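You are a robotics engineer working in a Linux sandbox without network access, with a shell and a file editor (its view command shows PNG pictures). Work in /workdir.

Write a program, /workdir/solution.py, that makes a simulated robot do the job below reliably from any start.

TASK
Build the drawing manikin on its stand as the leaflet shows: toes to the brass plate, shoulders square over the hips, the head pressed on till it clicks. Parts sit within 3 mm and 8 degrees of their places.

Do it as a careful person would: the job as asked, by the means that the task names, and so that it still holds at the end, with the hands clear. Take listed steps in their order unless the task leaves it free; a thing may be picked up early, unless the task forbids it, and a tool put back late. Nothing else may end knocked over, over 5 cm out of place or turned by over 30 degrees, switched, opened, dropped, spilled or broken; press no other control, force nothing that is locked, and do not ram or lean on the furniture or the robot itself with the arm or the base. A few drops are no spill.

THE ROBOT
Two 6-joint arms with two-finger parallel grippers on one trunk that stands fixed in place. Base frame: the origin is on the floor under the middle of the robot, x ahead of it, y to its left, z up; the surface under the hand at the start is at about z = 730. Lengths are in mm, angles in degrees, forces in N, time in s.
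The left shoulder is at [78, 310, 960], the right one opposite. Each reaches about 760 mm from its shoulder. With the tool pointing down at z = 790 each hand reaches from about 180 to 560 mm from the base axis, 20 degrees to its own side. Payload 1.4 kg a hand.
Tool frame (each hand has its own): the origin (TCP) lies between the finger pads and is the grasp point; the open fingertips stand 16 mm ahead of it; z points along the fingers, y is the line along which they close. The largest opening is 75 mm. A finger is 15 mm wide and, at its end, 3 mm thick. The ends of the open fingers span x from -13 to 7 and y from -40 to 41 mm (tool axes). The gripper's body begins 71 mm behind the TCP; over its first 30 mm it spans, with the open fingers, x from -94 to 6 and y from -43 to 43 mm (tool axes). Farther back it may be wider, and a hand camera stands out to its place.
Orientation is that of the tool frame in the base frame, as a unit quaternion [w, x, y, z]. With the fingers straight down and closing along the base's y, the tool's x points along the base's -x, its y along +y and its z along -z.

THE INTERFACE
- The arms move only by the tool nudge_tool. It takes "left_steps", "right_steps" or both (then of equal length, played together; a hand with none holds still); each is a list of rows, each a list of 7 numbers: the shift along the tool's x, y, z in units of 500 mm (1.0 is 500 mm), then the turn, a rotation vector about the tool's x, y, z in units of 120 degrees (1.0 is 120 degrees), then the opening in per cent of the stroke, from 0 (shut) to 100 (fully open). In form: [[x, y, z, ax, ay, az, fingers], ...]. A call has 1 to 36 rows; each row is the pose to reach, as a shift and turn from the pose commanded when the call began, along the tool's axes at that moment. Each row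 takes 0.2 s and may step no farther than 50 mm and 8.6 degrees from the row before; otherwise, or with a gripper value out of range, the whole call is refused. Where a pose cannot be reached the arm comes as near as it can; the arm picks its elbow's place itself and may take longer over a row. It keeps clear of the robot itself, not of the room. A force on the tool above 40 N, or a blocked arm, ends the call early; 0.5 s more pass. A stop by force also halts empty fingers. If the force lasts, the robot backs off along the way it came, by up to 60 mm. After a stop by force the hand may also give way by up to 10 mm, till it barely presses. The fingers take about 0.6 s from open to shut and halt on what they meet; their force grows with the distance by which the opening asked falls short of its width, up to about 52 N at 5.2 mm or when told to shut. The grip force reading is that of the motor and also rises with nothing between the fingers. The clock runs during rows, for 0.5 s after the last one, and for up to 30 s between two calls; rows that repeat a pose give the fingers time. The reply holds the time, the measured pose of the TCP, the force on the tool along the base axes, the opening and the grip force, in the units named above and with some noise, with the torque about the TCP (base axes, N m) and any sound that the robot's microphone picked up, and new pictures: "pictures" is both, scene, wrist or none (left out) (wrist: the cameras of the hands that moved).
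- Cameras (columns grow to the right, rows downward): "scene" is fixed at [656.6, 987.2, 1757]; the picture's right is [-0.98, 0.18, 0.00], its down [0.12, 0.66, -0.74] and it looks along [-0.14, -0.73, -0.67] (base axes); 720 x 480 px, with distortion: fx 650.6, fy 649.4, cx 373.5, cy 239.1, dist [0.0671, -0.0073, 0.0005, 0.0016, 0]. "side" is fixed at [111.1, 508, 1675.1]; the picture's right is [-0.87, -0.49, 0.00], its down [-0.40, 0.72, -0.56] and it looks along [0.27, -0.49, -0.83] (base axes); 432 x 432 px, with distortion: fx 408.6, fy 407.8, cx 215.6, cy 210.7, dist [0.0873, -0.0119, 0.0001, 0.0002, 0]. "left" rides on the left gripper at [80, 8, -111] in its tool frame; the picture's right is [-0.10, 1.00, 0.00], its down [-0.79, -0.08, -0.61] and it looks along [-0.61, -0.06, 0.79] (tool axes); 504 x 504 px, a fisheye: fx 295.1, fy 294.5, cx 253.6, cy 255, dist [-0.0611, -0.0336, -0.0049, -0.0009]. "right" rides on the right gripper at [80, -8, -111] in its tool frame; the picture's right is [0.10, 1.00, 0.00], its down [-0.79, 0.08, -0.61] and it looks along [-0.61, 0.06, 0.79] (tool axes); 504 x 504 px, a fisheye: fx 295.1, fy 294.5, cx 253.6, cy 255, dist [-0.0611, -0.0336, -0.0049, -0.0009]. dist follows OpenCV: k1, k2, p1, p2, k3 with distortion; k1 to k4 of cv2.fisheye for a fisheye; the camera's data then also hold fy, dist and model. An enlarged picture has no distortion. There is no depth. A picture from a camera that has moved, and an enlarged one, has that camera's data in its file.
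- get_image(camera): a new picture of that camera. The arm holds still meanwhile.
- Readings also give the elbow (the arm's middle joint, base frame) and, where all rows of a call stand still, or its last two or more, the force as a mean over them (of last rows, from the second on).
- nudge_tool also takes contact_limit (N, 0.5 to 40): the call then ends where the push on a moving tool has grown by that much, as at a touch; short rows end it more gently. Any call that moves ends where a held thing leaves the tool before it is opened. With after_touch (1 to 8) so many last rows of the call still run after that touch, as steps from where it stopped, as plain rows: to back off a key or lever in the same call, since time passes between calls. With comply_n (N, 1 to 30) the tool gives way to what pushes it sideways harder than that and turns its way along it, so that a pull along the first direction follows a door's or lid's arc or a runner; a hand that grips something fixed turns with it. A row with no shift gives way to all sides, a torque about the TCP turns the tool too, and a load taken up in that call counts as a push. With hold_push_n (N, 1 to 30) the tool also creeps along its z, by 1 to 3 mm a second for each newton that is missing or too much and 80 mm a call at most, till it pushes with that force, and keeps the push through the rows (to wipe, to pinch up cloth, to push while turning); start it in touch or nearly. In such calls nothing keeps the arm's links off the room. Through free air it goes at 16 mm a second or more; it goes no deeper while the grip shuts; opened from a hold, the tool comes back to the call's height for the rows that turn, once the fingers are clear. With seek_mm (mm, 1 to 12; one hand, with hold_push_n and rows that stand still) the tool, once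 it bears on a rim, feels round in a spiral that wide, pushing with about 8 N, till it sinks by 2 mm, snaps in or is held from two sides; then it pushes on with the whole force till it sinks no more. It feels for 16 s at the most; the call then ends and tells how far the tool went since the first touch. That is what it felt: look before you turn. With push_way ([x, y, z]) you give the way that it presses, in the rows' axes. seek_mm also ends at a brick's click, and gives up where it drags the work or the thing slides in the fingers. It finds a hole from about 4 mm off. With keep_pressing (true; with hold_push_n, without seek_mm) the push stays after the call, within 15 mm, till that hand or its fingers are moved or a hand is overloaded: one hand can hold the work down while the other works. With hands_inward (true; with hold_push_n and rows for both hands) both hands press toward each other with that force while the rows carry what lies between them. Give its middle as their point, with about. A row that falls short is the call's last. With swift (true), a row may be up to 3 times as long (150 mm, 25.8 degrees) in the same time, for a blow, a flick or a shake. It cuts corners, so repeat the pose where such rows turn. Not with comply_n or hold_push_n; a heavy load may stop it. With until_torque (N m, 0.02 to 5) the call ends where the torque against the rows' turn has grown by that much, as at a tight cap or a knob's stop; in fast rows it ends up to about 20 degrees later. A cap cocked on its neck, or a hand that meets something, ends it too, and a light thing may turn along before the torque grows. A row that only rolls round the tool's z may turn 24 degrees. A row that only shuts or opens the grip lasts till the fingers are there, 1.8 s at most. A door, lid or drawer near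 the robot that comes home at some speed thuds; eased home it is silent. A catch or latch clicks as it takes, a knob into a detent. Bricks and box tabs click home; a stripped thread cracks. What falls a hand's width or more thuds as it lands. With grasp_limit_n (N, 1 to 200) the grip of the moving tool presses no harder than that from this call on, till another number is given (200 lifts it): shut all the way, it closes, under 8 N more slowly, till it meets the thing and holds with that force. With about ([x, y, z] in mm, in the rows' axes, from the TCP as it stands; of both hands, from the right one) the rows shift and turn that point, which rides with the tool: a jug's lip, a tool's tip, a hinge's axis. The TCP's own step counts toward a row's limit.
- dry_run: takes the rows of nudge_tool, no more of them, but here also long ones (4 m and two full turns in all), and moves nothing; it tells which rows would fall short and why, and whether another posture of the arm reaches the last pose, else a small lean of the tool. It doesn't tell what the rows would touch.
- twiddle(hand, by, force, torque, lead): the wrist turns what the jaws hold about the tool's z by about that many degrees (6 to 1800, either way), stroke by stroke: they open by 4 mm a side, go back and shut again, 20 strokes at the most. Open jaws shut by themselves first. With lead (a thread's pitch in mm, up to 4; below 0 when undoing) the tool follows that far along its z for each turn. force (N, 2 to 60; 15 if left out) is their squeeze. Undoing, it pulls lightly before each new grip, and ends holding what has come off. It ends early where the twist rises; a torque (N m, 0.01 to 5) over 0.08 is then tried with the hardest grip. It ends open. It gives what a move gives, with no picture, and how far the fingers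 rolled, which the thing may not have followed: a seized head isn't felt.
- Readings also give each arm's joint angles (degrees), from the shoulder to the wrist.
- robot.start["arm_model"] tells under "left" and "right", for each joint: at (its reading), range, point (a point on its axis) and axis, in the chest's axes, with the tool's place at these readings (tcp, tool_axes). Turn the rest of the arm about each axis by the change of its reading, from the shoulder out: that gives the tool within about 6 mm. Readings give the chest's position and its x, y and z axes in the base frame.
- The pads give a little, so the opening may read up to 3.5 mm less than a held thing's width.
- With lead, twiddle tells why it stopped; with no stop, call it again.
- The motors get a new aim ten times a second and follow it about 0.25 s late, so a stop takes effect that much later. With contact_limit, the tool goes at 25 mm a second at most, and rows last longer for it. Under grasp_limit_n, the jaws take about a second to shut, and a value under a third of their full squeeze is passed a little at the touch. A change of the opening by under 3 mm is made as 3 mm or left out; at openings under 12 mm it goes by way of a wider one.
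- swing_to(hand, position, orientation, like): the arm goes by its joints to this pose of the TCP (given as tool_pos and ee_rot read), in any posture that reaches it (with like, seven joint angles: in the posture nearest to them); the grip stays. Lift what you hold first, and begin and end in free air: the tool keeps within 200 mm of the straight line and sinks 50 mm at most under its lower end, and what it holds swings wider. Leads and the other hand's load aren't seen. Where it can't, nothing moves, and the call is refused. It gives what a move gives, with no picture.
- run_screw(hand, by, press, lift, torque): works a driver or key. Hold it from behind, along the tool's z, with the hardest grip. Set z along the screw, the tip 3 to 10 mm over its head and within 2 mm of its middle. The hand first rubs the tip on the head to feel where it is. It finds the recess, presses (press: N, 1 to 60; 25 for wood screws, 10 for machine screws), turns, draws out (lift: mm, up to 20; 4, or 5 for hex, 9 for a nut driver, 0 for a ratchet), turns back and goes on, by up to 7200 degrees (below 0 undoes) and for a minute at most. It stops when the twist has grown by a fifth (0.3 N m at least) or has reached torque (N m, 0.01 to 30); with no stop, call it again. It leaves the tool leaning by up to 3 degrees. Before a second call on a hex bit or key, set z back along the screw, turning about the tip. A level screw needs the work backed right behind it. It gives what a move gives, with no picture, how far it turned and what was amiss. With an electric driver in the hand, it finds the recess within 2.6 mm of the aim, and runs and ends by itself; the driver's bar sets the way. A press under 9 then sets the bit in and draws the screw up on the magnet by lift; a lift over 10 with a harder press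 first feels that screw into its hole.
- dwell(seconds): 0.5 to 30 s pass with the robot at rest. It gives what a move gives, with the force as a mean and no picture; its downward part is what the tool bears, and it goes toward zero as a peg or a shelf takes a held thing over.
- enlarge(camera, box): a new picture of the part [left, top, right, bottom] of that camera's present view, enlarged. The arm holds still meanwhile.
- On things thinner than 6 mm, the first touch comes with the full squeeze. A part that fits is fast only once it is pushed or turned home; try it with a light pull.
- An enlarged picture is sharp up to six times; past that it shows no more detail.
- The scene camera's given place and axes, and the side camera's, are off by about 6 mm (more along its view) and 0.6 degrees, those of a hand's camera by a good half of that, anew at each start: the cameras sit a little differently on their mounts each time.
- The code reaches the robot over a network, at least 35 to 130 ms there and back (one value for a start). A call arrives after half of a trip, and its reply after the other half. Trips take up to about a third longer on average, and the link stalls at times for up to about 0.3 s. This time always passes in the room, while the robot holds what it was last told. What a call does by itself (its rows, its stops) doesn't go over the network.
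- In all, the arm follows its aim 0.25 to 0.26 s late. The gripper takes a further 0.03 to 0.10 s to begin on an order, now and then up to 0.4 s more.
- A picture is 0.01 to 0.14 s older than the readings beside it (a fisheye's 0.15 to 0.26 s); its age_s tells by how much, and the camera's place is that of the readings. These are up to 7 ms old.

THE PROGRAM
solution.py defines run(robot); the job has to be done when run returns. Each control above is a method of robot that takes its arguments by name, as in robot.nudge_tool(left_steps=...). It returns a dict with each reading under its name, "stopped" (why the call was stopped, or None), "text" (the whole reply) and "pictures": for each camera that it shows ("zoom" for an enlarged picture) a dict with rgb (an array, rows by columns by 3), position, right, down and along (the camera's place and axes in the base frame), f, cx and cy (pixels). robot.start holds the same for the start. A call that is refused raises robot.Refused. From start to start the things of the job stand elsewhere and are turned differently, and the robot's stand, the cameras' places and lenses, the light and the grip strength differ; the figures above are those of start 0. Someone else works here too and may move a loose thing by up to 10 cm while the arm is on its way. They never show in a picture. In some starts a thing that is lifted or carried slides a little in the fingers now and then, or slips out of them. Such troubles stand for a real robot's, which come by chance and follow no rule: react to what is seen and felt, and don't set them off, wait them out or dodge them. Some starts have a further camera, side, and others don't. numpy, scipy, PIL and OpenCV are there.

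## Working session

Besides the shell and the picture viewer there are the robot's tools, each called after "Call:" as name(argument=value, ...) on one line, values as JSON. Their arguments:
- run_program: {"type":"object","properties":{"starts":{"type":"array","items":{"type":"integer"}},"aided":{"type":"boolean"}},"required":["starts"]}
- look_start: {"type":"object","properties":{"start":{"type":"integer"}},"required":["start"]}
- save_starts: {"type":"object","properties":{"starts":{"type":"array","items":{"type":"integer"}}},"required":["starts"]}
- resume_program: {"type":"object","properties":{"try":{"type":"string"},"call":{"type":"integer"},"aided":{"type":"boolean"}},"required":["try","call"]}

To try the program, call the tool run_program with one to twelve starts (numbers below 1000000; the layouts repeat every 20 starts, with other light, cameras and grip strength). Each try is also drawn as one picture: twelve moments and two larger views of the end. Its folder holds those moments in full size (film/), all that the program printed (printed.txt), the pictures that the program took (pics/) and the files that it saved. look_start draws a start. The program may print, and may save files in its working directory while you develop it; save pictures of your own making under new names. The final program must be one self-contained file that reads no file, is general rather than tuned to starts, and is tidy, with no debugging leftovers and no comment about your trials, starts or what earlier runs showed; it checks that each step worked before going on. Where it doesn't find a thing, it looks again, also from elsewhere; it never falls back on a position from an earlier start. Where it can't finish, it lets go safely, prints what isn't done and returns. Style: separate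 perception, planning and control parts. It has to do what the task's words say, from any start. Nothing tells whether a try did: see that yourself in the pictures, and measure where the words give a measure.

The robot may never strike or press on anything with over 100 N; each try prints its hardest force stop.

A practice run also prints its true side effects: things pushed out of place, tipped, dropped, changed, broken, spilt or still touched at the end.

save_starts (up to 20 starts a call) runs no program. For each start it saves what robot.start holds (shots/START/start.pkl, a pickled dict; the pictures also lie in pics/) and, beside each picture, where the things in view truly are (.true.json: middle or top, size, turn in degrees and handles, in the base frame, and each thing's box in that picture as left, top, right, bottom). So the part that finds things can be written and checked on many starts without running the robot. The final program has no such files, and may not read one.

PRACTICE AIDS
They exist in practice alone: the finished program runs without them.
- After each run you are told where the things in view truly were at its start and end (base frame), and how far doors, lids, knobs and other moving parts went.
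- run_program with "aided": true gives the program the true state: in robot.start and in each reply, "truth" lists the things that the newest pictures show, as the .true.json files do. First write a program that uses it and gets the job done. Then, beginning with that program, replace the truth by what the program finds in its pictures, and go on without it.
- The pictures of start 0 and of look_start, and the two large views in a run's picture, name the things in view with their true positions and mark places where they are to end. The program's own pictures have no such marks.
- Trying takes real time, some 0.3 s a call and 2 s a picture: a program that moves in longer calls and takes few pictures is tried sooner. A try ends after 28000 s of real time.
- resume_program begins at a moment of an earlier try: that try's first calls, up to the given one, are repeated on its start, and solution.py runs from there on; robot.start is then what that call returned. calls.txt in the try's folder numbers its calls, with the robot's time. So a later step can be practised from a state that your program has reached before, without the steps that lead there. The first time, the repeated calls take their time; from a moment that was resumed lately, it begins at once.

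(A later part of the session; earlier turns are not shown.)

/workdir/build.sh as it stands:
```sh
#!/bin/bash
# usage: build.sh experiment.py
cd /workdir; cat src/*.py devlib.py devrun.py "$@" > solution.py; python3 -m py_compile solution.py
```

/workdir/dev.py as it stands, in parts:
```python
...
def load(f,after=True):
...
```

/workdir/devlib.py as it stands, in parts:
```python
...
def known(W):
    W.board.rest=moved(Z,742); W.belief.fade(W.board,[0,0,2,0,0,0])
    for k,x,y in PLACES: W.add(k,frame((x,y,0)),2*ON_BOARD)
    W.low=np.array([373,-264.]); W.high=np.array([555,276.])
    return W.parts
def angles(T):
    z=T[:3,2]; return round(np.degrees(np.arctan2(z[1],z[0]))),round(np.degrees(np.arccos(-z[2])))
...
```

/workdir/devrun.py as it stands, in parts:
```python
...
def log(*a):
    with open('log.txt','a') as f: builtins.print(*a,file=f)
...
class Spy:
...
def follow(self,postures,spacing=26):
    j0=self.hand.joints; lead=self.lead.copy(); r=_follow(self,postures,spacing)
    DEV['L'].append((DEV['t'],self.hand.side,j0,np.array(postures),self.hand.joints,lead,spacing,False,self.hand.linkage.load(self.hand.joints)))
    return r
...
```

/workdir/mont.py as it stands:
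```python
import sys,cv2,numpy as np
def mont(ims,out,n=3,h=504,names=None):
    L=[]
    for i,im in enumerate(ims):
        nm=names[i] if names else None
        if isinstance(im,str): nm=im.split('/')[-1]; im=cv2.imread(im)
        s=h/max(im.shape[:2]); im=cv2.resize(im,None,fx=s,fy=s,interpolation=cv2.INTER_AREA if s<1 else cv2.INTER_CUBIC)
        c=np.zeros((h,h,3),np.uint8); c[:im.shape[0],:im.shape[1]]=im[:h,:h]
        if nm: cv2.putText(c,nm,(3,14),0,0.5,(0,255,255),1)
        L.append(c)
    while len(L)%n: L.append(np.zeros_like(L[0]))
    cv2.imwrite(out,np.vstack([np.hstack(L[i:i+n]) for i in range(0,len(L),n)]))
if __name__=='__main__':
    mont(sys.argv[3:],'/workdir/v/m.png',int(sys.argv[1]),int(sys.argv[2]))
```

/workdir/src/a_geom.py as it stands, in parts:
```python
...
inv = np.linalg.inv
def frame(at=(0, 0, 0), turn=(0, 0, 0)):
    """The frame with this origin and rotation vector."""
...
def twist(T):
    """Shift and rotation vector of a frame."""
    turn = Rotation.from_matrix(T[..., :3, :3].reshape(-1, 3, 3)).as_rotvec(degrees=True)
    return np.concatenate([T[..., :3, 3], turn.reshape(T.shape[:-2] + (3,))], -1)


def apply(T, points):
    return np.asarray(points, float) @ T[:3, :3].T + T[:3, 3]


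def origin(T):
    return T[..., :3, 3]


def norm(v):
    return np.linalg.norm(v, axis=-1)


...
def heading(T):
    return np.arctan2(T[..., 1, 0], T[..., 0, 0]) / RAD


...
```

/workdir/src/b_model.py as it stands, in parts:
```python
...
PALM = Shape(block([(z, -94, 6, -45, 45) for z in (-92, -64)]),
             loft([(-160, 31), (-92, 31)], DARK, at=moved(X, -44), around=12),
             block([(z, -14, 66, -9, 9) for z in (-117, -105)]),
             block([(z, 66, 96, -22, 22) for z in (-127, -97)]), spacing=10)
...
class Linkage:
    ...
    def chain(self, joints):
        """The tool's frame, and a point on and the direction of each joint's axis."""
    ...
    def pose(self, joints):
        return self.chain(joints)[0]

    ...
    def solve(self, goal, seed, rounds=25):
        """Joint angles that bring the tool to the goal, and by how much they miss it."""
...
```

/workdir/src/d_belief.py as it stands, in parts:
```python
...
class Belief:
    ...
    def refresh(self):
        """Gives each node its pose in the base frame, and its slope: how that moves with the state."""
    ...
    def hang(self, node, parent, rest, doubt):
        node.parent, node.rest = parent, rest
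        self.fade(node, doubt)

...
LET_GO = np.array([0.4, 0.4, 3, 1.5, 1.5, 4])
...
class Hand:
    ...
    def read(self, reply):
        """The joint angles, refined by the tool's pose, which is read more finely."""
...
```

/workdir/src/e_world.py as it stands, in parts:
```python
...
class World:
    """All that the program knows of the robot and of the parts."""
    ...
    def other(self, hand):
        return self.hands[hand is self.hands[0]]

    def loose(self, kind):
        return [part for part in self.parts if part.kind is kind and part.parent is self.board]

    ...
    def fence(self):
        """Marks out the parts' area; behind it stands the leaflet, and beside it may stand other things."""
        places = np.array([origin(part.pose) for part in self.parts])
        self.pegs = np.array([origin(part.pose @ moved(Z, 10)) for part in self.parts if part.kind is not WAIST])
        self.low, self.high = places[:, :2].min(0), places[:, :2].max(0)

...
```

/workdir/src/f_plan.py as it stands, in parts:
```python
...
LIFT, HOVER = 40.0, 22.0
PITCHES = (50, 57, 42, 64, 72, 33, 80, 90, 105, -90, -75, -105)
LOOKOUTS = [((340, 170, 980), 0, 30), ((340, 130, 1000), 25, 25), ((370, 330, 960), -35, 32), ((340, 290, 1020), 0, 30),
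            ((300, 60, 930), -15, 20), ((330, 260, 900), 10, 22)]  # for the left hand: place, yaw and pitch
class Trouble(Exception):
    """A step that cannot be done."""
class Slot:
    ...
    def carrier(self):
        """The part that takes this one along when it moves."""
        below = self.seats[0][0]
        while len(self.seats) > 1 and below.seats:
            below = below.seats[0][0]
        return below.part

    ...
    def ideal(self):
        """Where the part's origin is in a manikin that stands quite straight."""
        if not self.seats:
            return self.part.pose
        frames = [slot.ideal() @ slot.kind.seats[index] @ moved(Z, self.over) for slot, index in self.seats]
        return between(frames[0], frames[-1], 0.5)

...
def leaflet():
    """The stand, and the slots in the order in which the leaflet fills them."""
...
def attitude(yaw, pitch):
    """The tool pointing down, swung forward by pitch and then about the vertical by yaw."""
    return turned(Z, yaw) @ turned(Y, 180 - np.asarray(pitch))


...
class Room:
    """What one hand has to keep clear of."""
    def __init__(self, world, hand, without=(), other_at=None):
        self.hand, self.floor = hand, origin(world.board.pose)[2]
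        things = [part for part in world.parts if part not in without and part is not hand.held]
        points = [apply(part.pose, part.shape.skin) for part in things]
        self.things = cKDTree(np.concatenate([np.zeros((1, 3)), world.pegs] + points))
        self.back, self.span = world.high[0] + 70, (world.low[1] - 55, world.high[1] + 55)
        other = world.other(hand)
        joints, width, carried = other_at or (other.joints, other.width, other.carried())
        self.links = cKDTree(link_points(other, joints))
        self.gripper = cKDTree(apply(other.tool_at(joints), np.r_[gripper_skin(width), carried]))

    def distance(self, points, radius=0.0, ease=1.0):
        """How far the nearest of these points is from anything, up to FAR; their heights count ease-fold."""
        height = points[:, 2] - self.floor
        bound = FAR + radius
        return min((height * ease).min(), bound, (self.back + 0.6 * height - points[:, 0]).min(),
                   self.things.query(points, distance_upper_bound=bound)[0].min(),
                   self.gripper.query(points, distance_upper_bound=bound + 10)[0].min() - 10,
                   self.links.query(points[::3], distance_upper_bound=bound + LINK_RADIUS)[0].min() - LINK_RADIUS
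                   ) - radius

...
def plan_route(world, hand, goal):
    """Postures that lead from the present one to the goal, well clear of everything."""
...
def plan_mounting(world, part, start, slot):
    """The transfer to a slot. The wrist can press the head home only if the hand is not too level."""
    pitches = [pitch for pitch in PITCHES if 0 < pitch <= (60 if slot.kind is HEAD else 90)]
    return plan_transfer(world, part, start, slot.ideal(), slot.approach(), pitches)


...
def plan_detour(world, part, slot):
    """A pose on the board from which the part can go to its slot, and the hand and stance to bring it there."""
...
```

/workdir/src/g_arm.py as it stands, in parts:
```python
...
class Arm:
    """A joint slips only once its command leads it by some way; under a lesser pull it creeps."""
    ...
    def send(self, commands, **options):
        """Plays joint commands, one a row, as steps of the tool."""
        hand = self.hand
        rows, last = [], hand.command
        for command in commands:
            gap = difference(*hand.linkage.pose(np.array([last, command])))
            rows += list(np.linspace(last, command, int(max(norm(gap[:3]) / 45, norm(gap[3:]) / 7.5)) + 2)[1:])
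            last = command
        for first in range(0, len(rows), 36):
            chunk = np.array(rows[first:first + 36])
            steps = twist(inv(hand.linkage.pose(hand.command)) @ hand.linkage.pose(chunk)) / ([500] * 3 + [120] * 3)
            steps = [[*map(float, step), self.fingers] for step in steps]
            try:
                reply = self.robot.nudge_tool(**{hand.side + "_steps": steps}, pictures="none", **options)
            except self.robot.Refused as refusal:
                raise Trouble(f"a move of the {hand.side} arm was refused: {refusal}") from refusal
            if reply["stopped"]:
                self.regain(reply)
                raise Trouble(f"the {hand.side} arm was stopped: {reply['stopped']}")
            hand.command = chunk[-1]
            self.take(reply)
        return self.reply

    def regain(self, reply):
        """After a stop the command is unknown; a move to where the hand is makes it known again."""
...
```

```bash
cd /workdir && cat > t27.py <<'E'
exec(open('dev.py').read())
d,a,b=sys.argv[1],float(sys.argv[2]),float(sys.argv[3])
W,L=pickle.load(open(d+'/W.pkl','rb'))
for t,s,j0,P,j,*_ in L:
    if a<t<b: print(t,s,j0,'\n',P,'\n ->',j)
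E
python3 t27.py runs/026_start26 1450 1498 | tail -42; cat x10.py; ls runs/026_start26 | head -20; python3 - <<'E'
import pickle,glob,numpy as np
for f in sorted(glob.glob('/workdir/runs/02[3-6]_start*/W.pkl')):
    W,L=pickle.load(open(f,'rb'))
    p=np.array([w[3] for w in W]); j=np.array([w[2] for w in W])
    print(f[14:26],np.abs(p).max(0).round(1),'J3 max',j[:,2].max().round(1),'J4 min',j[:,3].min().round(1), (np.abs(p).max(1)>4).sum())
E
```

```text
 [ 18.92  -3.12 161.85 -23.75  82.06  -9.1 ]] 
 -> [ 18.89  -3.29 161.66 -23.56  82.12  -9.03]
1454.7 right [  2.44 -15.47 111.    54.48  91.15   2.14] 
 [[  2.44 -15.46 111.    54.5   91.15   2.14]
 [  2.51 -15.69 111.27  54.46  91.24   2.15]
 [  2.51 -15.69 111.27  54.45  91.24   2.15]] 
 -> [  2.44 -15.49 111.29  54.52  91.08   2.09]
1458.6 left [ 18.94  -3.27 161.66 -23.56  82.15  -9.03] 
 [[ 18.94  -3.27 161.67 -23.54  82.15  -9.03]
 [  2.35 -15.75 111.32  54.48  91.18   2.05]
 [  2.35 -15.75 111.31  54.46  91.18   2.05]] 
 -> [  2.73 -15.8  112.11  53.33  90.96   1.87]
1461.6 left [  2.73 -15.8  112.11  53.33  90.96   1.87] 
 [[  2.73 -15.8  112.11  53.35  90.96   1.87]
 [ 29.35  -8.04 113.91  43.48 103.67  25.18]
 [ 29.35  -8.04 113.91  43.45 103.67  25.18]] 
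 -> [ 29.66  -8.4  113.63  43.9  102.94  24.85]
1468.8 right [  2.44 -15.5  111.28  54.53  91.08   2.09] 
 [[  2.44 -15.5  111.29  54.54  91.08   2.09]
 [ 29.51  -7.58 113.28  44.78 105.94  25.76]
 [ 29.51  -7.58 113.27  44.77 105.94  25.76]] 
 -> [ 29.64  -7.69 113.59  44.59 105.84  25.59]
1476.2 left [ 29.67  -8.41 113.69  43.86 102.94  24.86] 
 [[ 29.67  -8.4  113.7   43.88 102.94  24.86]
 [ 36.29   4.99  94.61  63.62 111.07  57.65]
 [ 36.29   4.99  94.61  63.59 111.07  57.65]] 
 -> [ 36.11   4.15  95.8   62.31 110.26  57.03]
1487.3 left [ 36.11   4.15  95.8   62.31 110.26  57.03] 
 [[ 36.11   4.15  95.81  62.34 110.26  57.03]
 [  2.35 -15.75 111.32  54.49  91.18   2.05]
 [  2.35 -15.75 111.31  54.46  91.18   2.05]] 
 -> [  2.56 -15.47 111.12  54.73  92.09   2.6 ]
1489.9 right [ 29.72  -7.66 113.47  44.62 105.85  25.57] 
 [[ 29.72  -7.66 113.48  44.63 105.85  25.57]
 [  2.51 -15.69 111.27  54.46  91.24   2.15]
 [  2.51 -15.69 111.27  54.45  91.24   2.15]] 
 -> [  2.33 -15.9  111.27  54.43  91.28   1.89]
1497.0 left [  2.54 -15.48 111.16  54.75  92.05   2.6 ] 
 [[  2.54 -15.47 111.16  54.78  92.05   2.6 ]
 [ 27.49 -10.97 165.99 -12.46 116.23  33.46]
 [ 27.49 -10.97 165.98 -12.49 116.23  33.46]] 
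 -> [ 23.22 -11.61 156.4   -0.05 111.91  27.85]
def run(robot):
    robot=Spy(robot); W=World(robot.start); rng=np.random.default_rng(int(abs(robot.start['left_tool_pos'][0])))
    for h in W.hands[:1]:
      a=Arm(robot,W,h); a.follow([h.home])
      for q0 in ([12,13.5,62,45,78,34],[33,28,48,50,90,0]):
        q0=np.array(q0,float)
        for i in range(6):
          d=rng.normal(0,1.3,3)+[0,0,-2.5]
          for v,(a.HOLD,a.GAIN,lim) in enumerate(((0,.5,.3),(1,.8,.3),(1,.8,.45))):
            a.CREEP_PULL=np.array([0.33, 1.1, lim, 0.8, 0.5, 0.5])
            a.follow([q0+[0,-3,4,0,0,0]]); a.follow([q0+rng.uniform(-1,1,6)]); a.steady()
            g=origin(h.tool.pose)+d; t=DEV['t']; c=DEV['calls']
            a.creep(np.zeros(3),g); log('RES',int(q0[2]),v,*(g-origin(h.tool.pose)).round(2),round(DEV['t']-t),DEV['calls']-c)
    savew()
W.pkl
calls.txt
d
film
film.png
log.txt
pics
printed.txt
solution.py
023_start0/W [0.8 1.4 1.5 0.7 0.6 0.3] J3 max 110.5 J4 min 29.1 0
023_start7/W [0.6 1.4 1.4 0.8 0.4 0.3] J3 max 111.6 J4 min 29.0 0
025_start0/W [0.8 1.5 1.8 1.3 0.5 0.5] J3 max 110.6 J4 min 43.7 0
025_start11/ [0.6 1.5 1.9 1.  0.6 0.5] J3 max 111.7 J4 min 43.8 0
025_start7/W [0.5 1.5 1.9 1.2 0.5 0.5] J3 max 112.0 J4 min 43.3 0
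026_start19/ [ 0.6  4.1  4.3 11.5  1.2  1. ] J3 max 161.2 J4 min -47.8 3
026_start20/ [ 0.7  4.1  4.1 10.9  1.2  0.8] J3 max 161.2 J4 min -45.3 3
026_start21/ [0.6 3.8 2.7 9.4 0.8 0.9] J3 max 159.6 J4 min -46.5 2
026_start22/ [0.8 3.4 3.5 9.8 1.3 1.2] J3 max 160.1 J4 min -49.2 2
026_start23/ [0.6 1.4 1.1 0.9 0.9 0.8] J3 max 131.8 J4 min -35.8 0
026_start24/ [ 0.7  4.4  4.1 11.8  1.1  0.7] J3 max 161.3 J4 min -47.9 3
026_start25/ [ 0.6  3.8  2.7 10.3  1.   0.9] J3 max 160.8 J4 min -47.6 2
026_start26/ [ 3.9 10.5 13.9 14.1  4.   5.2] J3 max 161.7 J4 min -39.7 79
026_start27/ [ 0.7  3.5  3.1 10.3  1.2  0.6] J3 max 158.7 J4 min -41.8 2
026_start28/ [ 0.5  4.3  4.2 11.6  1.1  0.9] J3 max 159.0 J4 min -42.2 3
026_start29/ [ 0.6  3.9  2.5 10.4  1.   0.9] J3 max 160.4 J4 min -45.2 2
026_start30/ [0.6 3.8 3.  9.8 1.1 0.7] J3 max 156.8 J4 min -46.2 2
```

```bash
cd /workdir && cat > x11.py <<'E'
def run(robot):
    robot=Spy(robot); W=World(robot.start); h=W.hands[0]; a=Arm(robot,W,h); a.follow([h.home])
    def dry(q):
        steps=twist(inv(h.linkage.pose(h.command))@h.linkage.pose(np.array([q],float)))/([500]*3+[120]*3)
        r=robot.dry_run(left_steps=[[*map(float,s),100.] for s in steps])
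        return r
    r=dry([27.49,-10.97,165.99,-12.46,116.23,33.46]); log({k:v for k,v in r.items() if k!='pictures'})
    for j3 in (150,156,160,164,168,172):
        for j4 in (-60,-45,-25,-12,0,15):
            q=[27,-5,j3,j4,116,33]; log(j3,j4,origin(h.linkage.pose(np.array(q,float))).round(),dry(q)['text'][:230].replace('\n',' | '))
    a.follow([np.array([27.49,-10.97,165.99,-12.46,116.23,33.46])]); log(a.reply['text']); log({k:v for k,v in a.reply.items() if k not in('pictures','text')}); log(h.joints,h.pull)
E
./build.sh x11.py
```

```text
(no output)
```

Call:
run_program(starts=[26])

```text
start 26: the program ran to its end; ended at 10 s after 39 calls; force stops 0; side effects: none; picture: runs/027_start26/film.png
truly, at the start (base frame, mm): manikin shin middle [544.0, 136.0, 792.0], turned -90.0 degrees; manikin thigh middle [555.0, 199.0, 788.0], turned -90.0 degrees; manikin upper arm middle [455.0, 136.0, 776.0], turned -90.0 degrees; manikin forearm middle [455.0, 201.0, 770.0], turned -90.0 degrees; manikin hand middle [455.0, 266.0, 764.0], turned -90.0 degrees; manikin shin middle [544.0, -94.0, 792.0], turned -90.0 degrees; manikin thigh middle [555.0, -157.0, 788.0], turned -90.0 degrees; manikin upper arm middle [455.0, -94.0, 776.0], turned -90.0 degrees; manikin forearm middle [455.0, -159.0, 770.0], turned -90.0 degrees; manikin hand middle [455.0, -224.0, 764.0], turned -90.0 degrees; manikin hips middle [555.0, 276.0, 777.0], turned -90.0 degrees; manikin waist middle [373.0, 171.0, 751.0], turned -90.0 degrees; manikin chest middle [555.0, -264.0, 785.0], turned -90.0 degrees; manikin head middle [373.0, -129.0, 764.0], turned 180.0 degrees; rinsing cup middle [375.0, 441.0, 763.0], turned -90.0 degrees; clamp knob middle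 [365.0, 536.0, 750.0], turned 180.0 degrees
truly, at the end (base frame, mm): manikin shin middle [544.0, 136.0, 792.0], turned -90.0 degrees; manikin thigh middle [555.0, 199.0, 788.0], turned -90.0 degrees; manikin upper arm middle [455.0, 136.0, 776.0], turned -90.0 degrees; manikin forearm middle [455.0, 201.0, 770.0], turned -90.0 degrees; manikin hand middle [455.0, 266.0, 764.0], turned -90.0 degrees; manikin shin middle [544.0, -94.0, 792.0], turned -90.0 degrees; manikin thigh middle [555.0, -157.0, 788.0], turned -90.0 degrees; manikin upper arm middle [455.0, -94.0, 776.0], turned -90.0 degrees; manikin forearm middle [455.0, -159.0, 770.0], turned -90.0 degrees; manikin hand middle [455.0, -224.0, 764.0], turned -90.0 degrees; manikin hips middle [555.0, 276.0, 777.0], turned -90.0 degrees; manikin waist middle [373.0, 171.0, 751.0], turned -90.0 degrees; manikin chest middle [555.0, -264.0, 785.0], turned -90.0 degrees; manikin head middle [373.0, -129.0, 764.0], turned 180.0 degrees; rinsing cup middle [375.0, 441.0, 763.0], turned -90.0 degrees; manikin parts board middle [485.0, -99.0, 741.0], turned -90.0 degrees
```

```bash
cd /workdir && cut -c1-700 runs/027_start26/log.txt
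```

```text
{'stopped': None, 'text': "left hand would fall short: row 1 (row 1: the arm would meet the robot's body; short by 29.0 mm and 3.0 degrees; no clear posture reaches the last pose from here; it does with the tool turned by [-4.0, 15.0, -1.0] degrees about the base axes)", 'left hand would fall short': "row 1 (row 1: the arm would meet the robot's body; short by 29.0 mm and 3.0 degrees; no clear posture reaches the last pose from here; it does with the tool turned by [-4.0, 15.0, -1.0] degrees about the base axes)"}
150 -60 [ 460.  153. 1040.] every row is in reach
150 -45 [449. 159. 980.] every row is in reach
150 -25 [414. 177. 908.] every row is in reach
150 -12 [380. 194. 870.] every row is in reach
150 0 [342. 213. 844.] every row is in reach
150 15 [290. 240. 824.] every row is in reach
156 -60 [441. 163. 997.] every row is in reach
156 -45 [425. 171. 938.] every row is in reach
156 -25 [383. 193. 870.] every row is in reach
156 -12 [345. 212. 837.] every row is in reach
156 0 [306. 232. 815.] left hand would fall short: row 1 (row 1: the arm would meet the robot's body; short by 12.0 mm and 1.0 degrees; no clear posture reaches the last pose from here; it does with the tool turned by [-11.0, 9.0, -6.0] degrees about th
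156 15 [252. 260. 802.] left hand would fall short: row 1 (row 1: the arm would meet the robot's body; short by 6.0 mm and 0.0 degrees; no clear posture reaches the last pose from here; it does with the tool turned by [-12.0, 9.0, -2.0] degrees about the
160 -60 [426. 171. 969.] every row is in reach
160 -45 [406. 181. 912.] every row is in reach
160 -25 [360. 204. 848.] every row is in reach
160 -12 [321. 224. 817.] left hand would fall short: row 1 (row 1: the arm would meet the robot's body; short by 5.0 mm and 1.0 degrees; no clear posture reaches the last pose from here; it does with the tool turned by [-10.0, 8.0, -8.0] degrees about the
160 0 [280. 245. 799.] left hand would fall short: row 1 (row 1: the arm would meet the robot's body; short by 26.0 mm and 2.0 degrees; no clear posture reaches the last pose from here; it does with the tool turned by [-4.0, 14.0, 2.0] degrees about the
160 15 [225. 273. 789.] left hand would fall short: row 1 (row 1: the arm would meet the robot's body; short by 26.0 mm and 2.0 degrees; no clear posture reaches the last pose from here; it does with the tool turned by [-12.0, 9.0, -1.0] degrees about th
164 -60 [410. 179. 943.] every row is in reach
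164 -45 [386. 191. 887.] every row is in reach
164 -25 [336. 217. 827.] every row is in reach
164 -12 [295. 238. 799.] left hand would fall short: row 1 (row 1: the arm would meet the robot's body; short by 36.0 mm and 3.0 degrees; no clear posture reaches the last pose from here; it does with the tool turned by [-4.0, 15.0, 0.0] degrees about the
164 0 [253. 259. 784.] left hand would fall short: row 1 (row 1: the arm would meet the robot's body; short by 36.0 mm and 2.0 degrees; no clear posture reaches the last pose from here; it does with the tool turned by [-23.0, 18.0, -8.0] degrees about t
164 15 [198. 287. 779.] left hand would fall short: row 1 (row 1: the arm would meet the robot's body; short by 135.0 mm and 12.0 degrees; no clear posture reaches the last pose from here; it does with the tool turned by [-24.0, 18.0, 0.0] degrees about 
168 -60 [392. 188. 918.] every row is in reach
168 -45 [364. 202. 864.] every row is in reach
168 -25 [311. 230. 808.] left hand would fall short: row 1 (row 1: the arm would meet the robot's body; short by 41.0 mm and 4.0 degrees; no clear posture reaches the last pose from here; it does with the tool turned by [-7.0, 29.0, -3.0] degrees about th
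168 -12 [268. 251. 784.] left hand would fall short: row 1 (row 1: the arm would meet the robot's body; short by 47.0 mm and 3.0 degrees; no clear posture reaches the last pose from here; it does with the tool turned by [-7.0, 29.0, 2.0] degrees about the
168 0 [225. 273. 772.] left hand would fall short: row 1 (row 1: the arm would meet the robot's body; short by 53.0 mm and 3.0 degrees; no clear posture reaches the last pose from here; it does with the tool turned by [-23.0, 18.0, -6.0] degrees about t
168 15 [170. 301. 771.] left hand would fall short: row 1 (row 1: the arm would meet the robot's body; short by 163.0 mm and 15.0 degrees; no clear posture reaches the last pose from here)
172 -60 [372. 198. 894.] every row is in reach
172 -45 [341. 214. 842.] every row is in reach
172 -25 [284. 243. 791.] left hand would fall short: row 1 (row 1: the arm would meet the robot's body; short by 53.0 mm and 4.0 degrees; no clear posture reaches the last pose from here; it does with the tool turned by [-7.0, 29.0, -1.0] degrees about th
172 -12 [240. 265. 770.] left hand would fall short: row 1 (row 1: the arm would meet the robot's body; short by 58.0 mm and 4.0 degrees; no clear posture reaches the last pose from here; it does with the tool turned by [-7.0, 29.0, 3.0] degrees about the
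172 0 [197. 288. 761.] left hand would fall short: row 1 (row 1: the arm would meet the robot's body; short by 159.0 mm and 11.0 degrees; no clear posture reaches the last pose from here; it does with the tool turned by [-6.0, 29.0, 7.0] degrees about t
172 15 [142. 316. 765.] left hand would fall short: row 1 (row 1: the arm would meet the robot's body; short by 189.0 mm and 17.0 degrees; no clear posture reaches the last pose from here)
time_s: 9.7
left_tool_pos: [316.5, 234.6, 838.5]
left_ee_rot: [0.347, -0.094, 0.933, 0.029]
left_wrist_force: [-0.7, 1.1, 3.4]
left_ft_torque: [0.02, 0.13, -0.05]
left_gripper_width: 75.0
left_finger_force: 0.1
left_joint angles: [23.3, -12.1, 0.0, 156.6, 0.0, 111.4, 27.9]
left_elbow: [27.1, 314.0, 1217.9]
left hand out of reach, approached as far as the arm can: row 8 (row 8: the arm would meet the robot's body; short by 12.0 mm and 2.0 degrees)
right_tool_pos: [305.8, -130.9, 961.5]
right_ee_rot: [0.003, -0.007, 1.0, 0.01]
right_wrist_force: [0.4, -0.4, -0.1]
right_ft_torque: [0.0, 0.0, 0.01]
right_gripper_width: 75.0
right_finger_force: 0.2
right_joint angles: [30.0, 13.2, 0.0, 93.9, 72.0, 89.2, 29.1]
right_elbow: [129.9, -260.1, 1217.0]
left joints allow a turn about the tool's z of: [160.0, -90.0]
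chest position: [0.1, -0.2, 960.0]
chest axes: [[1.0, 0.0, 0.0], [0.0, 1.0, 0.0], [0.0, 0.0, 1.0]]
{'stopped': None, 'time_s': 9.7, 'left_tool_pos': [316.5, 234.6, 838.5], 'left_ee_rot': [0.347, -0.094, 0.933, 0.029], 'left_wrist_force': [-0.7, 1.1, 3.4], 'left_ft_torque': [0.02, 0.13, -0.05], 'left_gripper_width': 75.0, 'left_finger_force': 0.1, 'left_joint angles': [23.3, -12.1, 0.0, 156.6, 0.0, 111.4, 27.9], 'left_elbow': [27.1, 314.0, 1217.9], 'left hand out of reach, approached as far as the arm can': "row 8 (row 8: the arm would meet the robot's body; short by 12.0 mm and 2.0 degrees)", 'right_tool_pos': [305.8, -130.9, 961.5], 'right_ee_rot': [0.003, -0.007, 1.0, 0.01], 'right_wrist_force': [0.4, -0.4, -0.1], 'right_ft_torque': [0.0, 0.0, 0.01], 'right_gripper_width': 75.0, 'right_
[ 22.86 -12.2  156.4    0.38 111.01  27.45] [  4.64   1.17   9.35 -12.46   4.83   5.56]
```

```bash
cd /workdir && cat > x11.py <<'E'
def run(robot):
    robot=Spy(robot); W=World(robot.start); rng=np.random.default_rng(int(abs(robot.start['left_tool_pos'][0]))); out=[]
    for h in W.hands:
      a=Arm(robot,W,h); a.follow([h.home])
    for h in W.hands:
      n=0
      while n<350:
        T=frame((rng.uniform(240,430),rng.uniform(-60,400)*h.outward,rng.uniform(750,900)))@attitude(rng.uniform(-100,100),rng.uniform(0,100))
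        q,miss=h.linkage.solve(T,h.home)
        if miss>.1 or q[2]<135: continue
        n+=1
        steps=twist(inv(h.linkage.pose(h.command))@T[None])/([500]*3+[120]*3)
        r=robot.dry_run(**{h.side+'_steps':[[*map(float,s),100.] for s in steps]})
        out.append((h.side,q,r['text'],h.linkage.chain(q),h.linkage.points))
    pickle.dump(out,open('dry.pkl','wb'))
E
./build.sh x11.py
```

```text
(no output)
```

Call:
run_program(starts=[26])

```text
start 26: the program ran to its end; ended at 110 s after 702 calls; force stops 0; side effects: none; picture: runs/028_start26/film.png
truly, at the start (base frame, mm): manikin shin middle [544.0, 136.0, 792.0], turned -90.0 degrees; manikin thigh middle [555.0, 199.0, 788.0], turned -90.0 degrees; manikin upper arm middle [455.0, 136.0, 776.0], turned -90.0 degrees; manikin forearm middle [455.0, 201.0, 770.0], turned -90.0 degrees; manikin hand middle [455.0, 266.0, 764.0], turned -90.0 degrees; manikin shin middle [544.0, -94.0, 792.0], turned -90.0 degrees; manikin thigh middle [555.0, -157.0, 788.0], turned -90.0 degrees; manikin upper arm middle [455.0, -94.0, 776.0], turned -90.0 degrees; manikin forearm middle [455.0, -159.0, 770.0], turned -90.0 degrees; manikin hand middle [455.0, -224.0, 764.0], turned -90.0 degrees; manikin hips middle [555.0, 276.0, 777.0], turned -90.0 degrees; manikin waist middle [373.0, 171.0, 751.0], turned -90.0 degrees; manikin chest middle [555.0, -264.0, 785.0], turned -90.0 degrees; manikin head middle [373.0, -129.0, 764.0], turned 180.0 degrees; rinsing cup middle [375.0, 441.0, 763.0], turned -90.0 degrees; clamp knob middle [365.0, 536.0, 750.0], turned 180.0 degrees
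truly, at the end (base frame, mm): manikin shin middle [544.0, 136.0, 792.0], turned -90.0 degrees; manikin thigh middle [555.0, 199.0, 788.0], turned -90.0 degrees; manikin upper arm middle [455.0, 136.0, 776.0], turned -90.0 degrees; manikin forearm middle [455.0, 201.0, 770.0], turned -90.0 degrees; manikin hand middle [455.0, 266.0, 764.0], turned -90.0 degrees; manikin shin middle [544.0, -94.0, 792.0], turned -90.0 degrees; manikin thigh middle [555.0, -157.0, 788.0], turned -90.0 degrees; manikin upper arm middle [455.0, -94.0, 776.0], turned -90.0 degrees; manikin forearm middle [455.0, -159.0, 770.0], turned -90.0 degrees; manikin hand middle [455.0, -224.0, 764.0], turned -90.0 degrees; manikin hips middle [555.0, 276.0, 777.0], turned -90.0 degrees; manikin waist middle [373.0, 171.0, 751.0], turned -90.0 degrees; manikin chest middle [555.0, -264.0, 785.0], turned -90.0 degrees; manikin head middle [373.0, -129.0, 764.0], turned 180.0 degrees; rinsing cup middle [375.0, 441.0, 763.0], turned -90.0 degrees; canvas clamp middle [487.0, 481.0, 753.0], turned -90.0 degrees
```

View /workdir/start0/pics/000_scene.png

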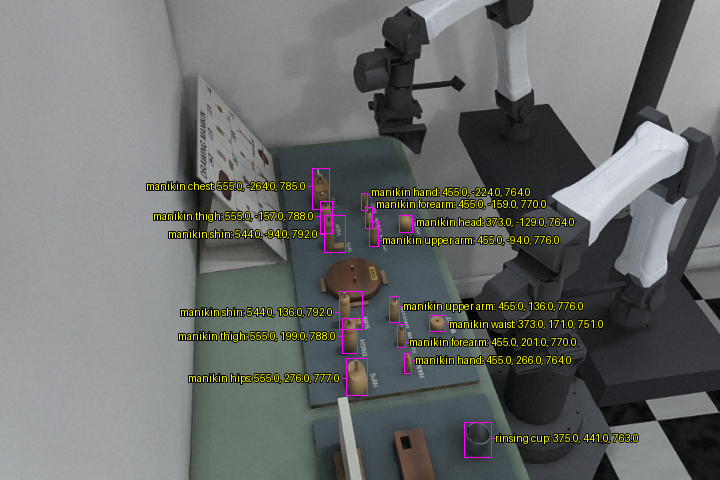

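```bash
cd /workdir && cat > t28.py <<'E'
exec(open('dev.py').read())
import re,collections
D=pickle.load(open('runs/028_start26/dry.pkl','rb'))
print(collections.Counter(re.sub(r'[-\d.]+','',d[2].split(';')[0]) for d in D))
print(D[0][4])
st=pickle.load(open('shots/6/start.pkl','rb')); W=World(st); H={h.side:h for h in W.hands}
bad=np.array(['body' in d[2] for d in D]); short=np.array([float(re.search(r'short by ([\d.]+)',d[2])[1]) if 'short by' in d[2] else 0 for d in D])
def feats(d):
    T,p,a=d[3]; s=H[d[0]].outward
    cam=apply(T,[96,0,-112]); 
    return np.r_[p[3],p[4],p[5],cam,apply(T,[-44,0,-160])]*np.tile([1,s,1],5)
Fs=np.array([feats(d) for d in D])
from scipy.optimize import differential_evolution as de
for names,idx in (('cam',[3]),('j4',[0]),('j5',[1]),('j6',[2]),('cam+j4',[0,3]),('all',[0,1,2,3])):
    def margin(v):
        m=[]
        for k,i in enumerate(idx):
            P=Fs[:,3*i:3*i+3]
            m.append(np.hypot(np.maximum(P[:,0]-v[0],0),np.maximum(np.maximum(P[:,2]-v[1],v[2]-P[:,2]),0))-v[3+k])
        return np.min(m,0)
    def cost(v):
        m=margin(v); return np.sum(1/(1+np.exp(np.clip(np.where(bad,-m,m)/3,-30,30))))
    r=de(cost,[(100,260),(860,980),(700,940)]+[(0,90)]*len(idx),seed=1,tol=1e-4,maxiter=300)
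    m=margin(r.x); print(names,r.x.round(),'wrong',((m<0)!=bad).sum(),'of',len(D),bad.sum(),'missed',np.sort(m[bad])[-8:].round(),'false',np.sort(m[~bad])[:8].round())
E
OMP_NUM_THREADS=1 python3 t28.py
```

```text
Counter({'every row is in reach': 575, "right hand would fall short: row  (row : the arm would meet the robot's body": 67, "left hand would fall short: row  (row : the arm would meet the robot's body": 58})
[[  60.22  299.78  919.1 ]
 [  77.72  309.37  960.  ]
 [ 104.83  324.26 1222.2 ]
 [ 325.88  445.67 1226.5 ]
 [ 358.59  463.66 1151.3 ]
 [ 322.88  444.47 1117.2 ]]
cam [170. 860. 700.   9.] wrong 28 of 700 125 missed [ 5.  6. 12. 17. 20. 21. 45. 62.] false [-9. -9. -9. -7. -6. -5. -5. -5.]
j4 [100. 980. 780.  60.] wrong 84 of 700 125 missed [ 74.  79.  80.  80.  88.  89.  90. 102.] false [-31. -14.  -7.  -6.  -6.  -4.  -2.  -2.]
j5 [166. 980. 840.  49.] wrong 62 of 700 125 missed [65. 68. 71. 76. 83. 83. 84. 96.] false [-34. -32.  -8.  -5.  -2.  -1.   1.   1.]
j6 [181. 947. 814.  41.] wrong 51 of 700 125 missed [40. 40. 42. 42. 45. 46. 53. 68.] false [-29. -17. -14. -14.  -6.  -6.  -3.  -3.]
cam+j4 [168. 860. 700.  44.  10.] wrong 29 of 700 125 missed [ 3.  5.  6.  7.  8. 14. 18. 21.] false [-10. -10. -10.  -7.  -5.  -5.  -5.  -5.]
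all [166. 860. 765.  40.  69.  52.   9.] wrong 23 of 700 125 missed [ 4.  5.  6.  8.  9. 10. 17. 22.] false [-9. -9. -8. -5. -5. -4. -4. -4.]
```

```bash
cd /workdir && cat >> t28.py <<'E'
print('----')
SK=np.array([apply(d[3][0],PALM.skin) for d in D]); LP=np.array([d[3][1][3:] for d in D])
def dist(P,v): return np.hypot(np.maximum(P[...,0]-v[0],0),np.maximum(np.maximum(P[...,2]-v[1],v[2]-P[...,2]),0)).min(-1)
def margin(v): return np.minimum(dist(SK[:,::3],v)-v[3],dist(LP,v)-v[4])
r=de(cost,[(100,260),(800,980),(600,900),(0,60),(0,100)],seed=1,tol=1e-3,maxiter=80)
m=margin(r.x); print(r.x.round(),'wrong',((m<0)!=bad).sum(),'missed',np.sort(m[bad])[-8:].round(),'false',np.sort(m[~bad])[:8].round())
for i in np.argsort(-m*bad)[:10]: print(D[i][0],D[i][1].round(),m[i].round(),short[i],Fs[i].round())
E
sed -i 's/^for names,idx in (.*/for names,idx in (("cam",[3]),):/' t28.py; OMP_NUM_THREADS=1 python3 t28.py
```

```text
Counter({'every row is in reach': 575, "right hand would fall short: row  (row : the arm would meet the robot's body": 67, "left hand would fall short: row  (row : the arm would meet the robot's body": 58})
[[  60.22  299.78  919.1 ]
 [  77.72  309.37  960.  ]
 [ 104.83  324.26 1222.2 ]
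 [ 325.88  445.67 1226.5 ]
 [ 358.59  463.66 1151.3 ]
 [ 322.88  444.47 1117.2 ]]
cam [170. 860. 700.   9.] wrong 28 of 700 125 missed [ 5.  6. 12. 17. 20. 21. 45. 62.] false [-9. -9. -9. -7. -6. -5. -5. -5.]
----
[146. 836. 679.  18.  70.] wrong 18 missed [ 0.  1.  1.  2.  2.  4. 11. 29.] false [-18. -18. -13.  -3.  -3.  -1.  -1.  -1.]
left [ -2. -60. 166.  27.  72. -16.] 29.0 59.0 [ 104.  301. 1083.  185.  303. 1061.  182.  292. 1009.  111.  321.  891.  162.  301. 1028.]
left [ 51.  11. 155.  11. 165.  86.] 11.0 54.0 [180. 153. 997. 208. 119. 926. 210. 171. 914. 196. 160. 774. 188. 154. 922.]
right [ 31.  -5. 151.  44. 142. 103.] 4.0 16.0 [ 219.  207. 1053.  240.  194.  974.  218.  239.  959.  191.  175.  836.  209.  218.  977.]
left [ 17. -22. 164.  11. 102.  21.] 2.0 7.0 [ 172.  265. 1048.  238.  244. 1000.  222.  257.  951.  110.  243.  866.  208.  255.  977.]
right [ 61.  11. 169. -77. 130.   8.] 2.0 40.0 [123. 185. 975. 162. 114. 996. 190. 109. 952. 185. 111. 811. 163. 120. 957.]
left [ 28.  16. 146.  17.  95.  71.] 1.0 8.0 [ 260.  195. 1000.  298.  176.  928.  265.  197.  891.  166.  101.  859.  263.  195.  920.]
left [ -5.  -8. 163.  -7. 111.  30.] 1.0 21.0 [ 200.  312. 1024.  273.  319.  982.  256.  330.  933.  181.  265.  832.  242.  318.  956.]
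left [ 20.  14. 152. -10.  97.  15.] 0.0 17.0 [248. 233. 992. 310. 211. 940. 291. 222. 892. 172. 228. 817. 279. 223. 919.]
left [ 44.  21. 144.   4. 129.  73.] 0.0 72.0 [230. 136. 985. 268. 100. 919. 259. 140. 885. 179.  87. 781. 243. 129. 907.]
right [  5. -19. 142.  30.  86.  -9.] 85.0 0.0 [ 231.  284. 1124.  299.  278. 1075.  279.  277. 1026.  167.  308.  947.  267.  280. 1052.]
```

```bash
cd /workdir && cat > t29.py <<'E'
exec(open('t28.py').read().split('from scipy.optimize')[0])
SK=np.array([apply(d[3][0],PALM.skin) for d in D]); LP=np.array([d[3][1][3:] for d in D])
def dist(P,v): return norm(np.maximum(P[...,::2]-v,0)).min(-1)
for X0 in (160,165,170,175):
  for Z0 in (850,870,890,910):
    m=np.minimum(dist(SK,(X0,Z0)),dist(LP,(X0,Z0))-42); print(X0,Z0,'missed',np.sort(m[bad])[-5:].round(),'false',(m[~bad]<3).sum(),(m[~bad]<16).sum())
h=W.hands[0]
for f in sorted(glob.glob('runs/026_start2[0-2]/W.pkl')):
    Wl,L=pickle.load(open(f,'rb')); m=[]
    for t,s,j,*_ in Wl:
        T,p,a=H[s].linkage.chain(j); m.append((min(dist(apply(T,PALM.skin),(170,890)),dist(p[3:],(170,890))-42).round(),t,j.round()))
    print(sorted(m,key=lambda x:x[0])[0])
E
OMP_NUM_THREADS=1 python3 t29.py
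```

```text
Counter({'every row is in reach': 575, "right hand would fall short: row  (row : the arm would meet the robot's body": 67, "left hand would fall short: row  (row : the arm would meet the robot's body": 58})
[[  60.22  299.78  919.1 ]
 [  77.72  309.37  960.  ]
 [ 104.83  324.26 1222.2 ]
 [ 325.88  445.67 1226.5 ]
 [ 358.59  463.66 1151.3 ]
 [ 322.88  444.47 1117.2 ]]
160 850 missed [ 5.  6.  9. 14. 33.] false 9 49
160 870 missed [ 4.  5.  6. 13. 14.] false 39 79
160 890 missed [ 3.  4.  5.  6. 13.] false 61 117
160 910 missed [3. 4. 5. 6. 8.] false 93 149
165 850 missed [ 1.  4.  8.  9. 33.] false 17 68
165 870 missed [ 0.  0.  1.  9. 13.] false 48 101
165 890 missed [0. 0. 0. 1. 9.] false 69 142
165 910 missed [0. 0. 0. 1. 3.] false 110 170
170 850 missed [ 0.  4.  4.  8. 33.] false 22 81
170 870 missed [ 0.  0.  0.  4. 13.] false 58 129
170 890 missed [0. 0. 0. 0. 4.] false 83 170
170 910 missed [0. 0. 0. 0. 0.] false 124 196
175 850 missed [ 0.  0.  4.  8. 33.] false 38 93
175 870 missed [ 0.  0.  0.  0. 13.] false 75 143
175 890 missed [0. 0. 0. 0. 0.] false 107 188
175 910 missed [0. 0. 0. 0. 0.] false 143 217
(np.float64(16.0), 1448.1, array([ 18.,  -2., 161., -23.,  80., -12.]))
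(np.float64(13.0), 1727.2, array([ 18.,   0., 160., -22.,  82.,  -9.]))
(np.float64(14.0), 1633.9, array([ 19.,  -1., 160., -23.,  83.,  -8.]))
```

```bash
cd /workdir && for s in 23 26; do echo == $s; k=hips; [ $s = 26 ] && k=waist; grep -n "fit .*f:\|=====\|Trouble\|survey" runs/026_start$s/log.txt | awk -v k=$k '{m="-"; for(i=1;i<=NF;i++) if(index($i,k":")==1) m=$i; if($0~/=====|Trouble/) print substr($0,1,70); else print $3,$4,m}' | head -42 | tr '\n' ';' ; echo; done; grep -l "not where it was" runs/*/printed.txt | while read f; do echo $f $(head -1 $f); done
```

```text
== 23
1 t=0 -;2 t=0 -;3 t=3.9 -;14 t=19.2 hips:0.65;21 t=28.6 hips:1.00;22 t=31.6 -;23 t=35.9 hips:1.00;24 t=40.3 hips:0.45;25 t=43.6 hips:1.00;26 t=46.9 hips:0.50;t=50.8 c=34 -;27 t=61.4 hips:0.94;32 t=165.9 hips:0.40;73:  fill t=384.0 c=131 ===== right shin real 348 cpu 35 None;39 t=399.2 -;44 t=482.9 -;103:  fill t=710.9 c=226 ===== left shin real 564 cpu 52 None;51 t=718.9 hips:0.95;56 t=794.6 hips:0.85;133:  fill t=1014.3 c=317 ===== right thigh real 732 cpu 62 None;63 t=1025.6 hips:0.30;68 t=1118.1 hips:0.80;163:  fill t=1289.7 c=400 ===== left thigh real 901 cpu 75 None;75 t=1296.1 -;168:  !pick Trouble the hips is not where it was;169:  !fetch Trouble the hips is not where it was;79 t=1304.6 -;t=1316.4 c=411 -;175:  !fetch Trouble no hand can take the hips as it lies;81 t=1343.4 -;t=1355.3 c=418 -;181:  !fetch Trouble no hand can take the hips as it lies;83 t=1388.5 -;t=1400.0 c=429 -;189:  !fetch Trouble no hand can take the hips as it lies;85 t=1427.5 -;t=1440.5 c=436 -;195:  !fetch Trouble no hand can take the hips as it lies;87 t=1469.1 -;t=1481.3 c=443 -;201:  !fetch Trouble no hand can take the hips as it lies;202:  !fill Trouble the hips could not be put on;
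== 26
1 t=0 -;2 t=0 -;3 t=3.9 -;11 t=17.2 waist:0.60;20 t=31.4 waist:0.45;21 t=34.3 -;22 t=38.6 waist:0.65;23 t=43.1 waist:0.50;24 t=46.4 waist:0.40;25 t=49.5 -;t=53.2 c=33 -;26 t=63.1 -;31 t=124.8 waist:0.85;73:  fill t=364.4 c=127 ===== right shin real 347 cpu 38 None;39 t=379.8 waist:0.75;44 t=422.5 -;103:  fill t=601.8 c=202 ===== left shin real 507 cpu 54 None;51 t=609.9 -;56 t=729.9 waist:0.90;133:  fill t=936.8 c=299 ===== right thigh real 684 cpu 63 None;63 t=948.7 -;68 t=1018.6 -;163:  fill t=1196.8 c=382 ===== left thigh real 845 cpu 76 None;75 t=1203.3 -;86 t=1290.2 waist:0.70;208:  fill t=1443.0 c=466 ===== hips real 1018 cpu 87 None;100 t=1452.0 -;213:  !pick Trouble the waist is not where it was;214:  !fetch Trouble the waist is not where it was;104 t=1461.6 -;105 t=1468.8 -;106 t=1476.2 -;t=1489.9 c=481 -;108 t=1497.0 waist:1.00;227:  !pick Trouble the waist is not where it was;228:  !fetch Trouble the waist is not where it was;113 t=1515.9 -;114 t=1523.9 -;115 t=1529.4 -;t=1541.8 c=501 -;117 t=1550.3 waist:1.00;247:  !pick Trouble the fingers do not come to stand around the waist;
runs/014_start2/printed.txt re_at(slot, part, self.world.hands, LET_GO P1.json __pycache__ ba.py build.sh campo.pkl creepdata.pkl dev.py devlib.py devrun.py fing.py fr.py kfit.py kin0.py land.pkl lib0.py lib1.py mont.py o1.txt o2.txt old pics plot.py runs s1.txt s2.txt sba.json sba.py shapes_fit.py shots solution.py src src_v1 src_v2 src_v3 start0 t1.py t10.py t11.py t12.py t13.py t14.py t15.py t16.py t17.py t18.py t19.py t2.py t20.py t21.py t22.py t23.py t24.py t25.py t26.py t27.py t28.py t29.py t2_after.txt t2_before.txt t3.py t4.py t5.py t6.py t7.py t8.py t9.py v x1.py x10.py x11.py x2.py x3.py x4.py x5.py x6.py x7.py x8.py x9.py 0.5)
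runs/015_start1/printed.txt a): self.last=part; return _pick(self,h,part,*a)
runs/015_start4/printed.txt a): self.last=part; return _pick(self,h,part,*a)
runs/015_start6/printed.txt self.last=part; return _pick(self,h,part,*a)
runs/020_start13/printed.txt hips: the left arm was stopped: stopped in row 8 (left hand): the held thing left the tool; the commanded pose is now the measured one
runs/026_start23/printed.txt hips: the hips is not where it was
runs/026_start26/printed.txt waist: the waist is not where it was
```

```bash
cd /workdir && rm -rf src_v4 && cp -r src src_v4 && python3 - <<'E'
import re
def sub(f,a,b):
    s=open(f).read(); assert s.count(a)==1,(f,a,s.count(a)); open(f,'w').write(s.replace(a,b))
f='src/f_plan.py'
sub(f,"PITCHES = (50, 57, 42, 64, 72, 33, 80, 90, 105, -90, -75, -105)\n",
"""PLATE = np.array([87, -90])  # the front upper edge of the robot's own plate, from a shoulder: x and z
PITCHES = (50, 57, 42, 64, 72, 33, 80, 90, 20, 105, 5, -15, -90, -75, -105)
""")
sub(f,"        other = world.other(hand)\n        joints, width, carried","        self.plate = hand.linkage.points[1, ::2] + PLATE\n        other = world.other(hand)\n        joints, width, carried")
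sub(f,"""                   self.things.query(points, distance_upper_bound=bound)[0].min(),
""","""                   norm(np.maximum(points[:, ::2] - self.plate, 0)).min() + 4,
                   self.things.query(points, distance_upper_bound=bound)[0].min(),
""")
sub(f,"if 0 < pitch <= (60","if 30 < pitch <= (60")
f='src/g_arm.py'
sub(f,"""            if reply["stopped"]:
                self.regain(reply)
                raise Trouble(f"the {hand.side} arm was stopped: {reply['stopped']}")
""","""            if reply["stopped"] or "out of reach" in reply["text"]:
                self.regain(reply)
                raise Trouble(f"the {hand.side} arm was stopped: {reply['stopped'] or 'out of reach'}")
""")
E
sed -i 's/norm(np.maximum(points\[:, ::2\] - self.plate, 0)).min() + 4,/norm(np.maximum(points[:, ::2] - self.plate, 0)).min(),/' src/f_plan.py
cat > t30.py <<'E'
exec(open('dev.py').read())
st=pickle.load(open('shots/1/start.pkl','rb'))
W=World(st); P=known(W); B=W.belief; W.fence()
for h in W.hands: h.wrist.joints=h.home
B.refresh(); stand,slots=leaflet(); stand.part=P[-1]
rng=np.random.default_rng(int(sys.argv[1])); N=int(sys.argv[2]); only=sys.argv[3].split(',') if len(sys.argv)>3 else None
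for n,slot in enumerate(slots):
    goal=slot.ideal(); part=min(W.loose(slot.kind),key=lambda p:norm(origin(p.pose)-origin(goal)))
    home=origin(part.rest).copy()
    for k in range(N if not only or slot.kind.name in only else 0):
        while True:
            a=rng.uniform(0,7); at=home+rng.uniform(40,100)*np.array([np.cos(a),np.sin(a),0])
            rest=frame(at,Z*rng.uniform(-180,180))
            pts=apply(W.board.pose@rest,part.shape.skin)
            if 345<at[0]<600 and -300<at[1]<310 and Room(W,W.hands[0],without=[part]).things.query(pts)[0].min()>8: break
        part.rest=rest; B.refresh(); t=time.time()
        near=Room(W,W.hands[0],without=[part]).things.query(pts)[0].min()
        msg=f"{slot.name:16s} {at[:2].round()} yaw {heading(rest):.0f} near {near:.0f} "
        try:
            h,s=plan_mounting(W,part,part.pose,slot); msg+=f'direct {h.side} {angles(s.grasp)} {s.cost:.1f}'
        except Trouble:
            try: pose,h,s=plan_detour(W,part,slot); msg+=f'detour {h.side} {angles(s.grasp)} {s.cost:.1f} to {origin(pose).round()} {heading(pose):.0f} {pose[:3,2].round(1)}'
            except Trouble: msg+='FAIL'; h=None
        if h:
            try: h.width=s.opening; plan_route(W,h,h.solve(part.pose@frame(s.way)@s.grasp,s.joints)[0])
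            except Trouble: msg+=' NOROUTE'
            h.width=75
        print(msg,round(time.time()-t),flush=True)
    c=slot.carrier(); B.hang(part,c,inv(c.pose)@goal,LET_GO); slot.part=part
E
export OMP_NUM_THREADS=1; python3 t2.py > t2_new.txt & timeout 560 python3 t30.py 1 8 > s1.txt; wait; diff <(cut -c1-60 t2_after.txt) <(cut -c1-60 t2_new.txt) | head -30; grep -c direct s1.txt; grep -v direct s1.txt; grep NOROUTE s1.txt; awk '$(NF-1)>10' s1.txt | grep direct
```

```text
16c16
< waist left pick (-30, 42) [-6.  3. 18.] 54.0 [-36.  21.  46.
---
> waist left pick (-45, 42) [-5.  5. 18.] 54.0 [-29.  29.  46.
90
left shin        [ 598. -156.] yaw 150 near 19 detour right (-75, 42) 8.3 to [400.   3. 742.] 45 [0. 0. 1.] 30
left shin        [ 599. -150.] yaw -126 near 21 detour right (135, 33) 0.1 to [403.  -4. 742.] 0 [0. 0. 1.] 21
left shin        [492. -62.] yaw -174 near 12 detour right (135, 33) 1.0 to [403.  -4. 742.] 0 [0. 0. 1.] 38
hips             [518. 294.] yaw -151 near 13 detour left (180, 20) 4.6 to [393.  -4. 742.] 45 [0. 0. 1.] 9
hips             [593. 255.] yaw -147 near 15 detour left (180, 20) 3.9 to [393.  -4. 742.] 45 [0. 0. 1.] 8
hips             [553. 194.] yaw -121 near 10 detour left (0, 5) 1.7 to [393.  -4. 742.] 0 [0. 0. 1.] 5
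hips             [598. 283.] yaw 167 near 23 detour left (180, 20) 1.6 to [393.  -4. 742.] 45 [0. 0. 1.] 7
hips             [579. 239.] yaw -120 near 14 detour left (0, 5) 7.3 to [393.  -4. 742.] 0 [0. 0. 1.] 6
hips             [594. 295.] yaw -104 near 16 detour left (90, 20) 2.4 to [393.  -4. 742.] 135 [0. 0. 1.] 12
chest            [ 594. -283.] yaw 118 near 22 detour right (-45, 42) 12.1 to [393.  -4. 742.] 0 [0. 0. 1.] 32
chest            [ 508. -257.] yaw 168 near 30 detour right (120, 42) 0.7 to [393.  -4. 742.] 0 [0. 0. 1.] 26
chest            [ 514. -176.] yaw 166 near 23 detour right (135, 33) 0.6 to [393.  -4. 742.] 0 [0. 0. 1.] 35
right hand       [480. 202.] yaw 103 near 18 detour left (-90, 50) 0.4 to [393.  -4. 742.] 0 [0. 0. 1.] 6
right hand       [511. 265.] yaw 175 near 38 detour left (-90, 42) 0.6 to [393.  -4. 742.] 0 [0. 0. 1.] 6
hips             [519. 300.] yaw 50 near 12 direct left (0, 33) 11.9 1
right hand       [396. 308.] yaw -47 near 66 direct left (0, 50) 14.3 2
```

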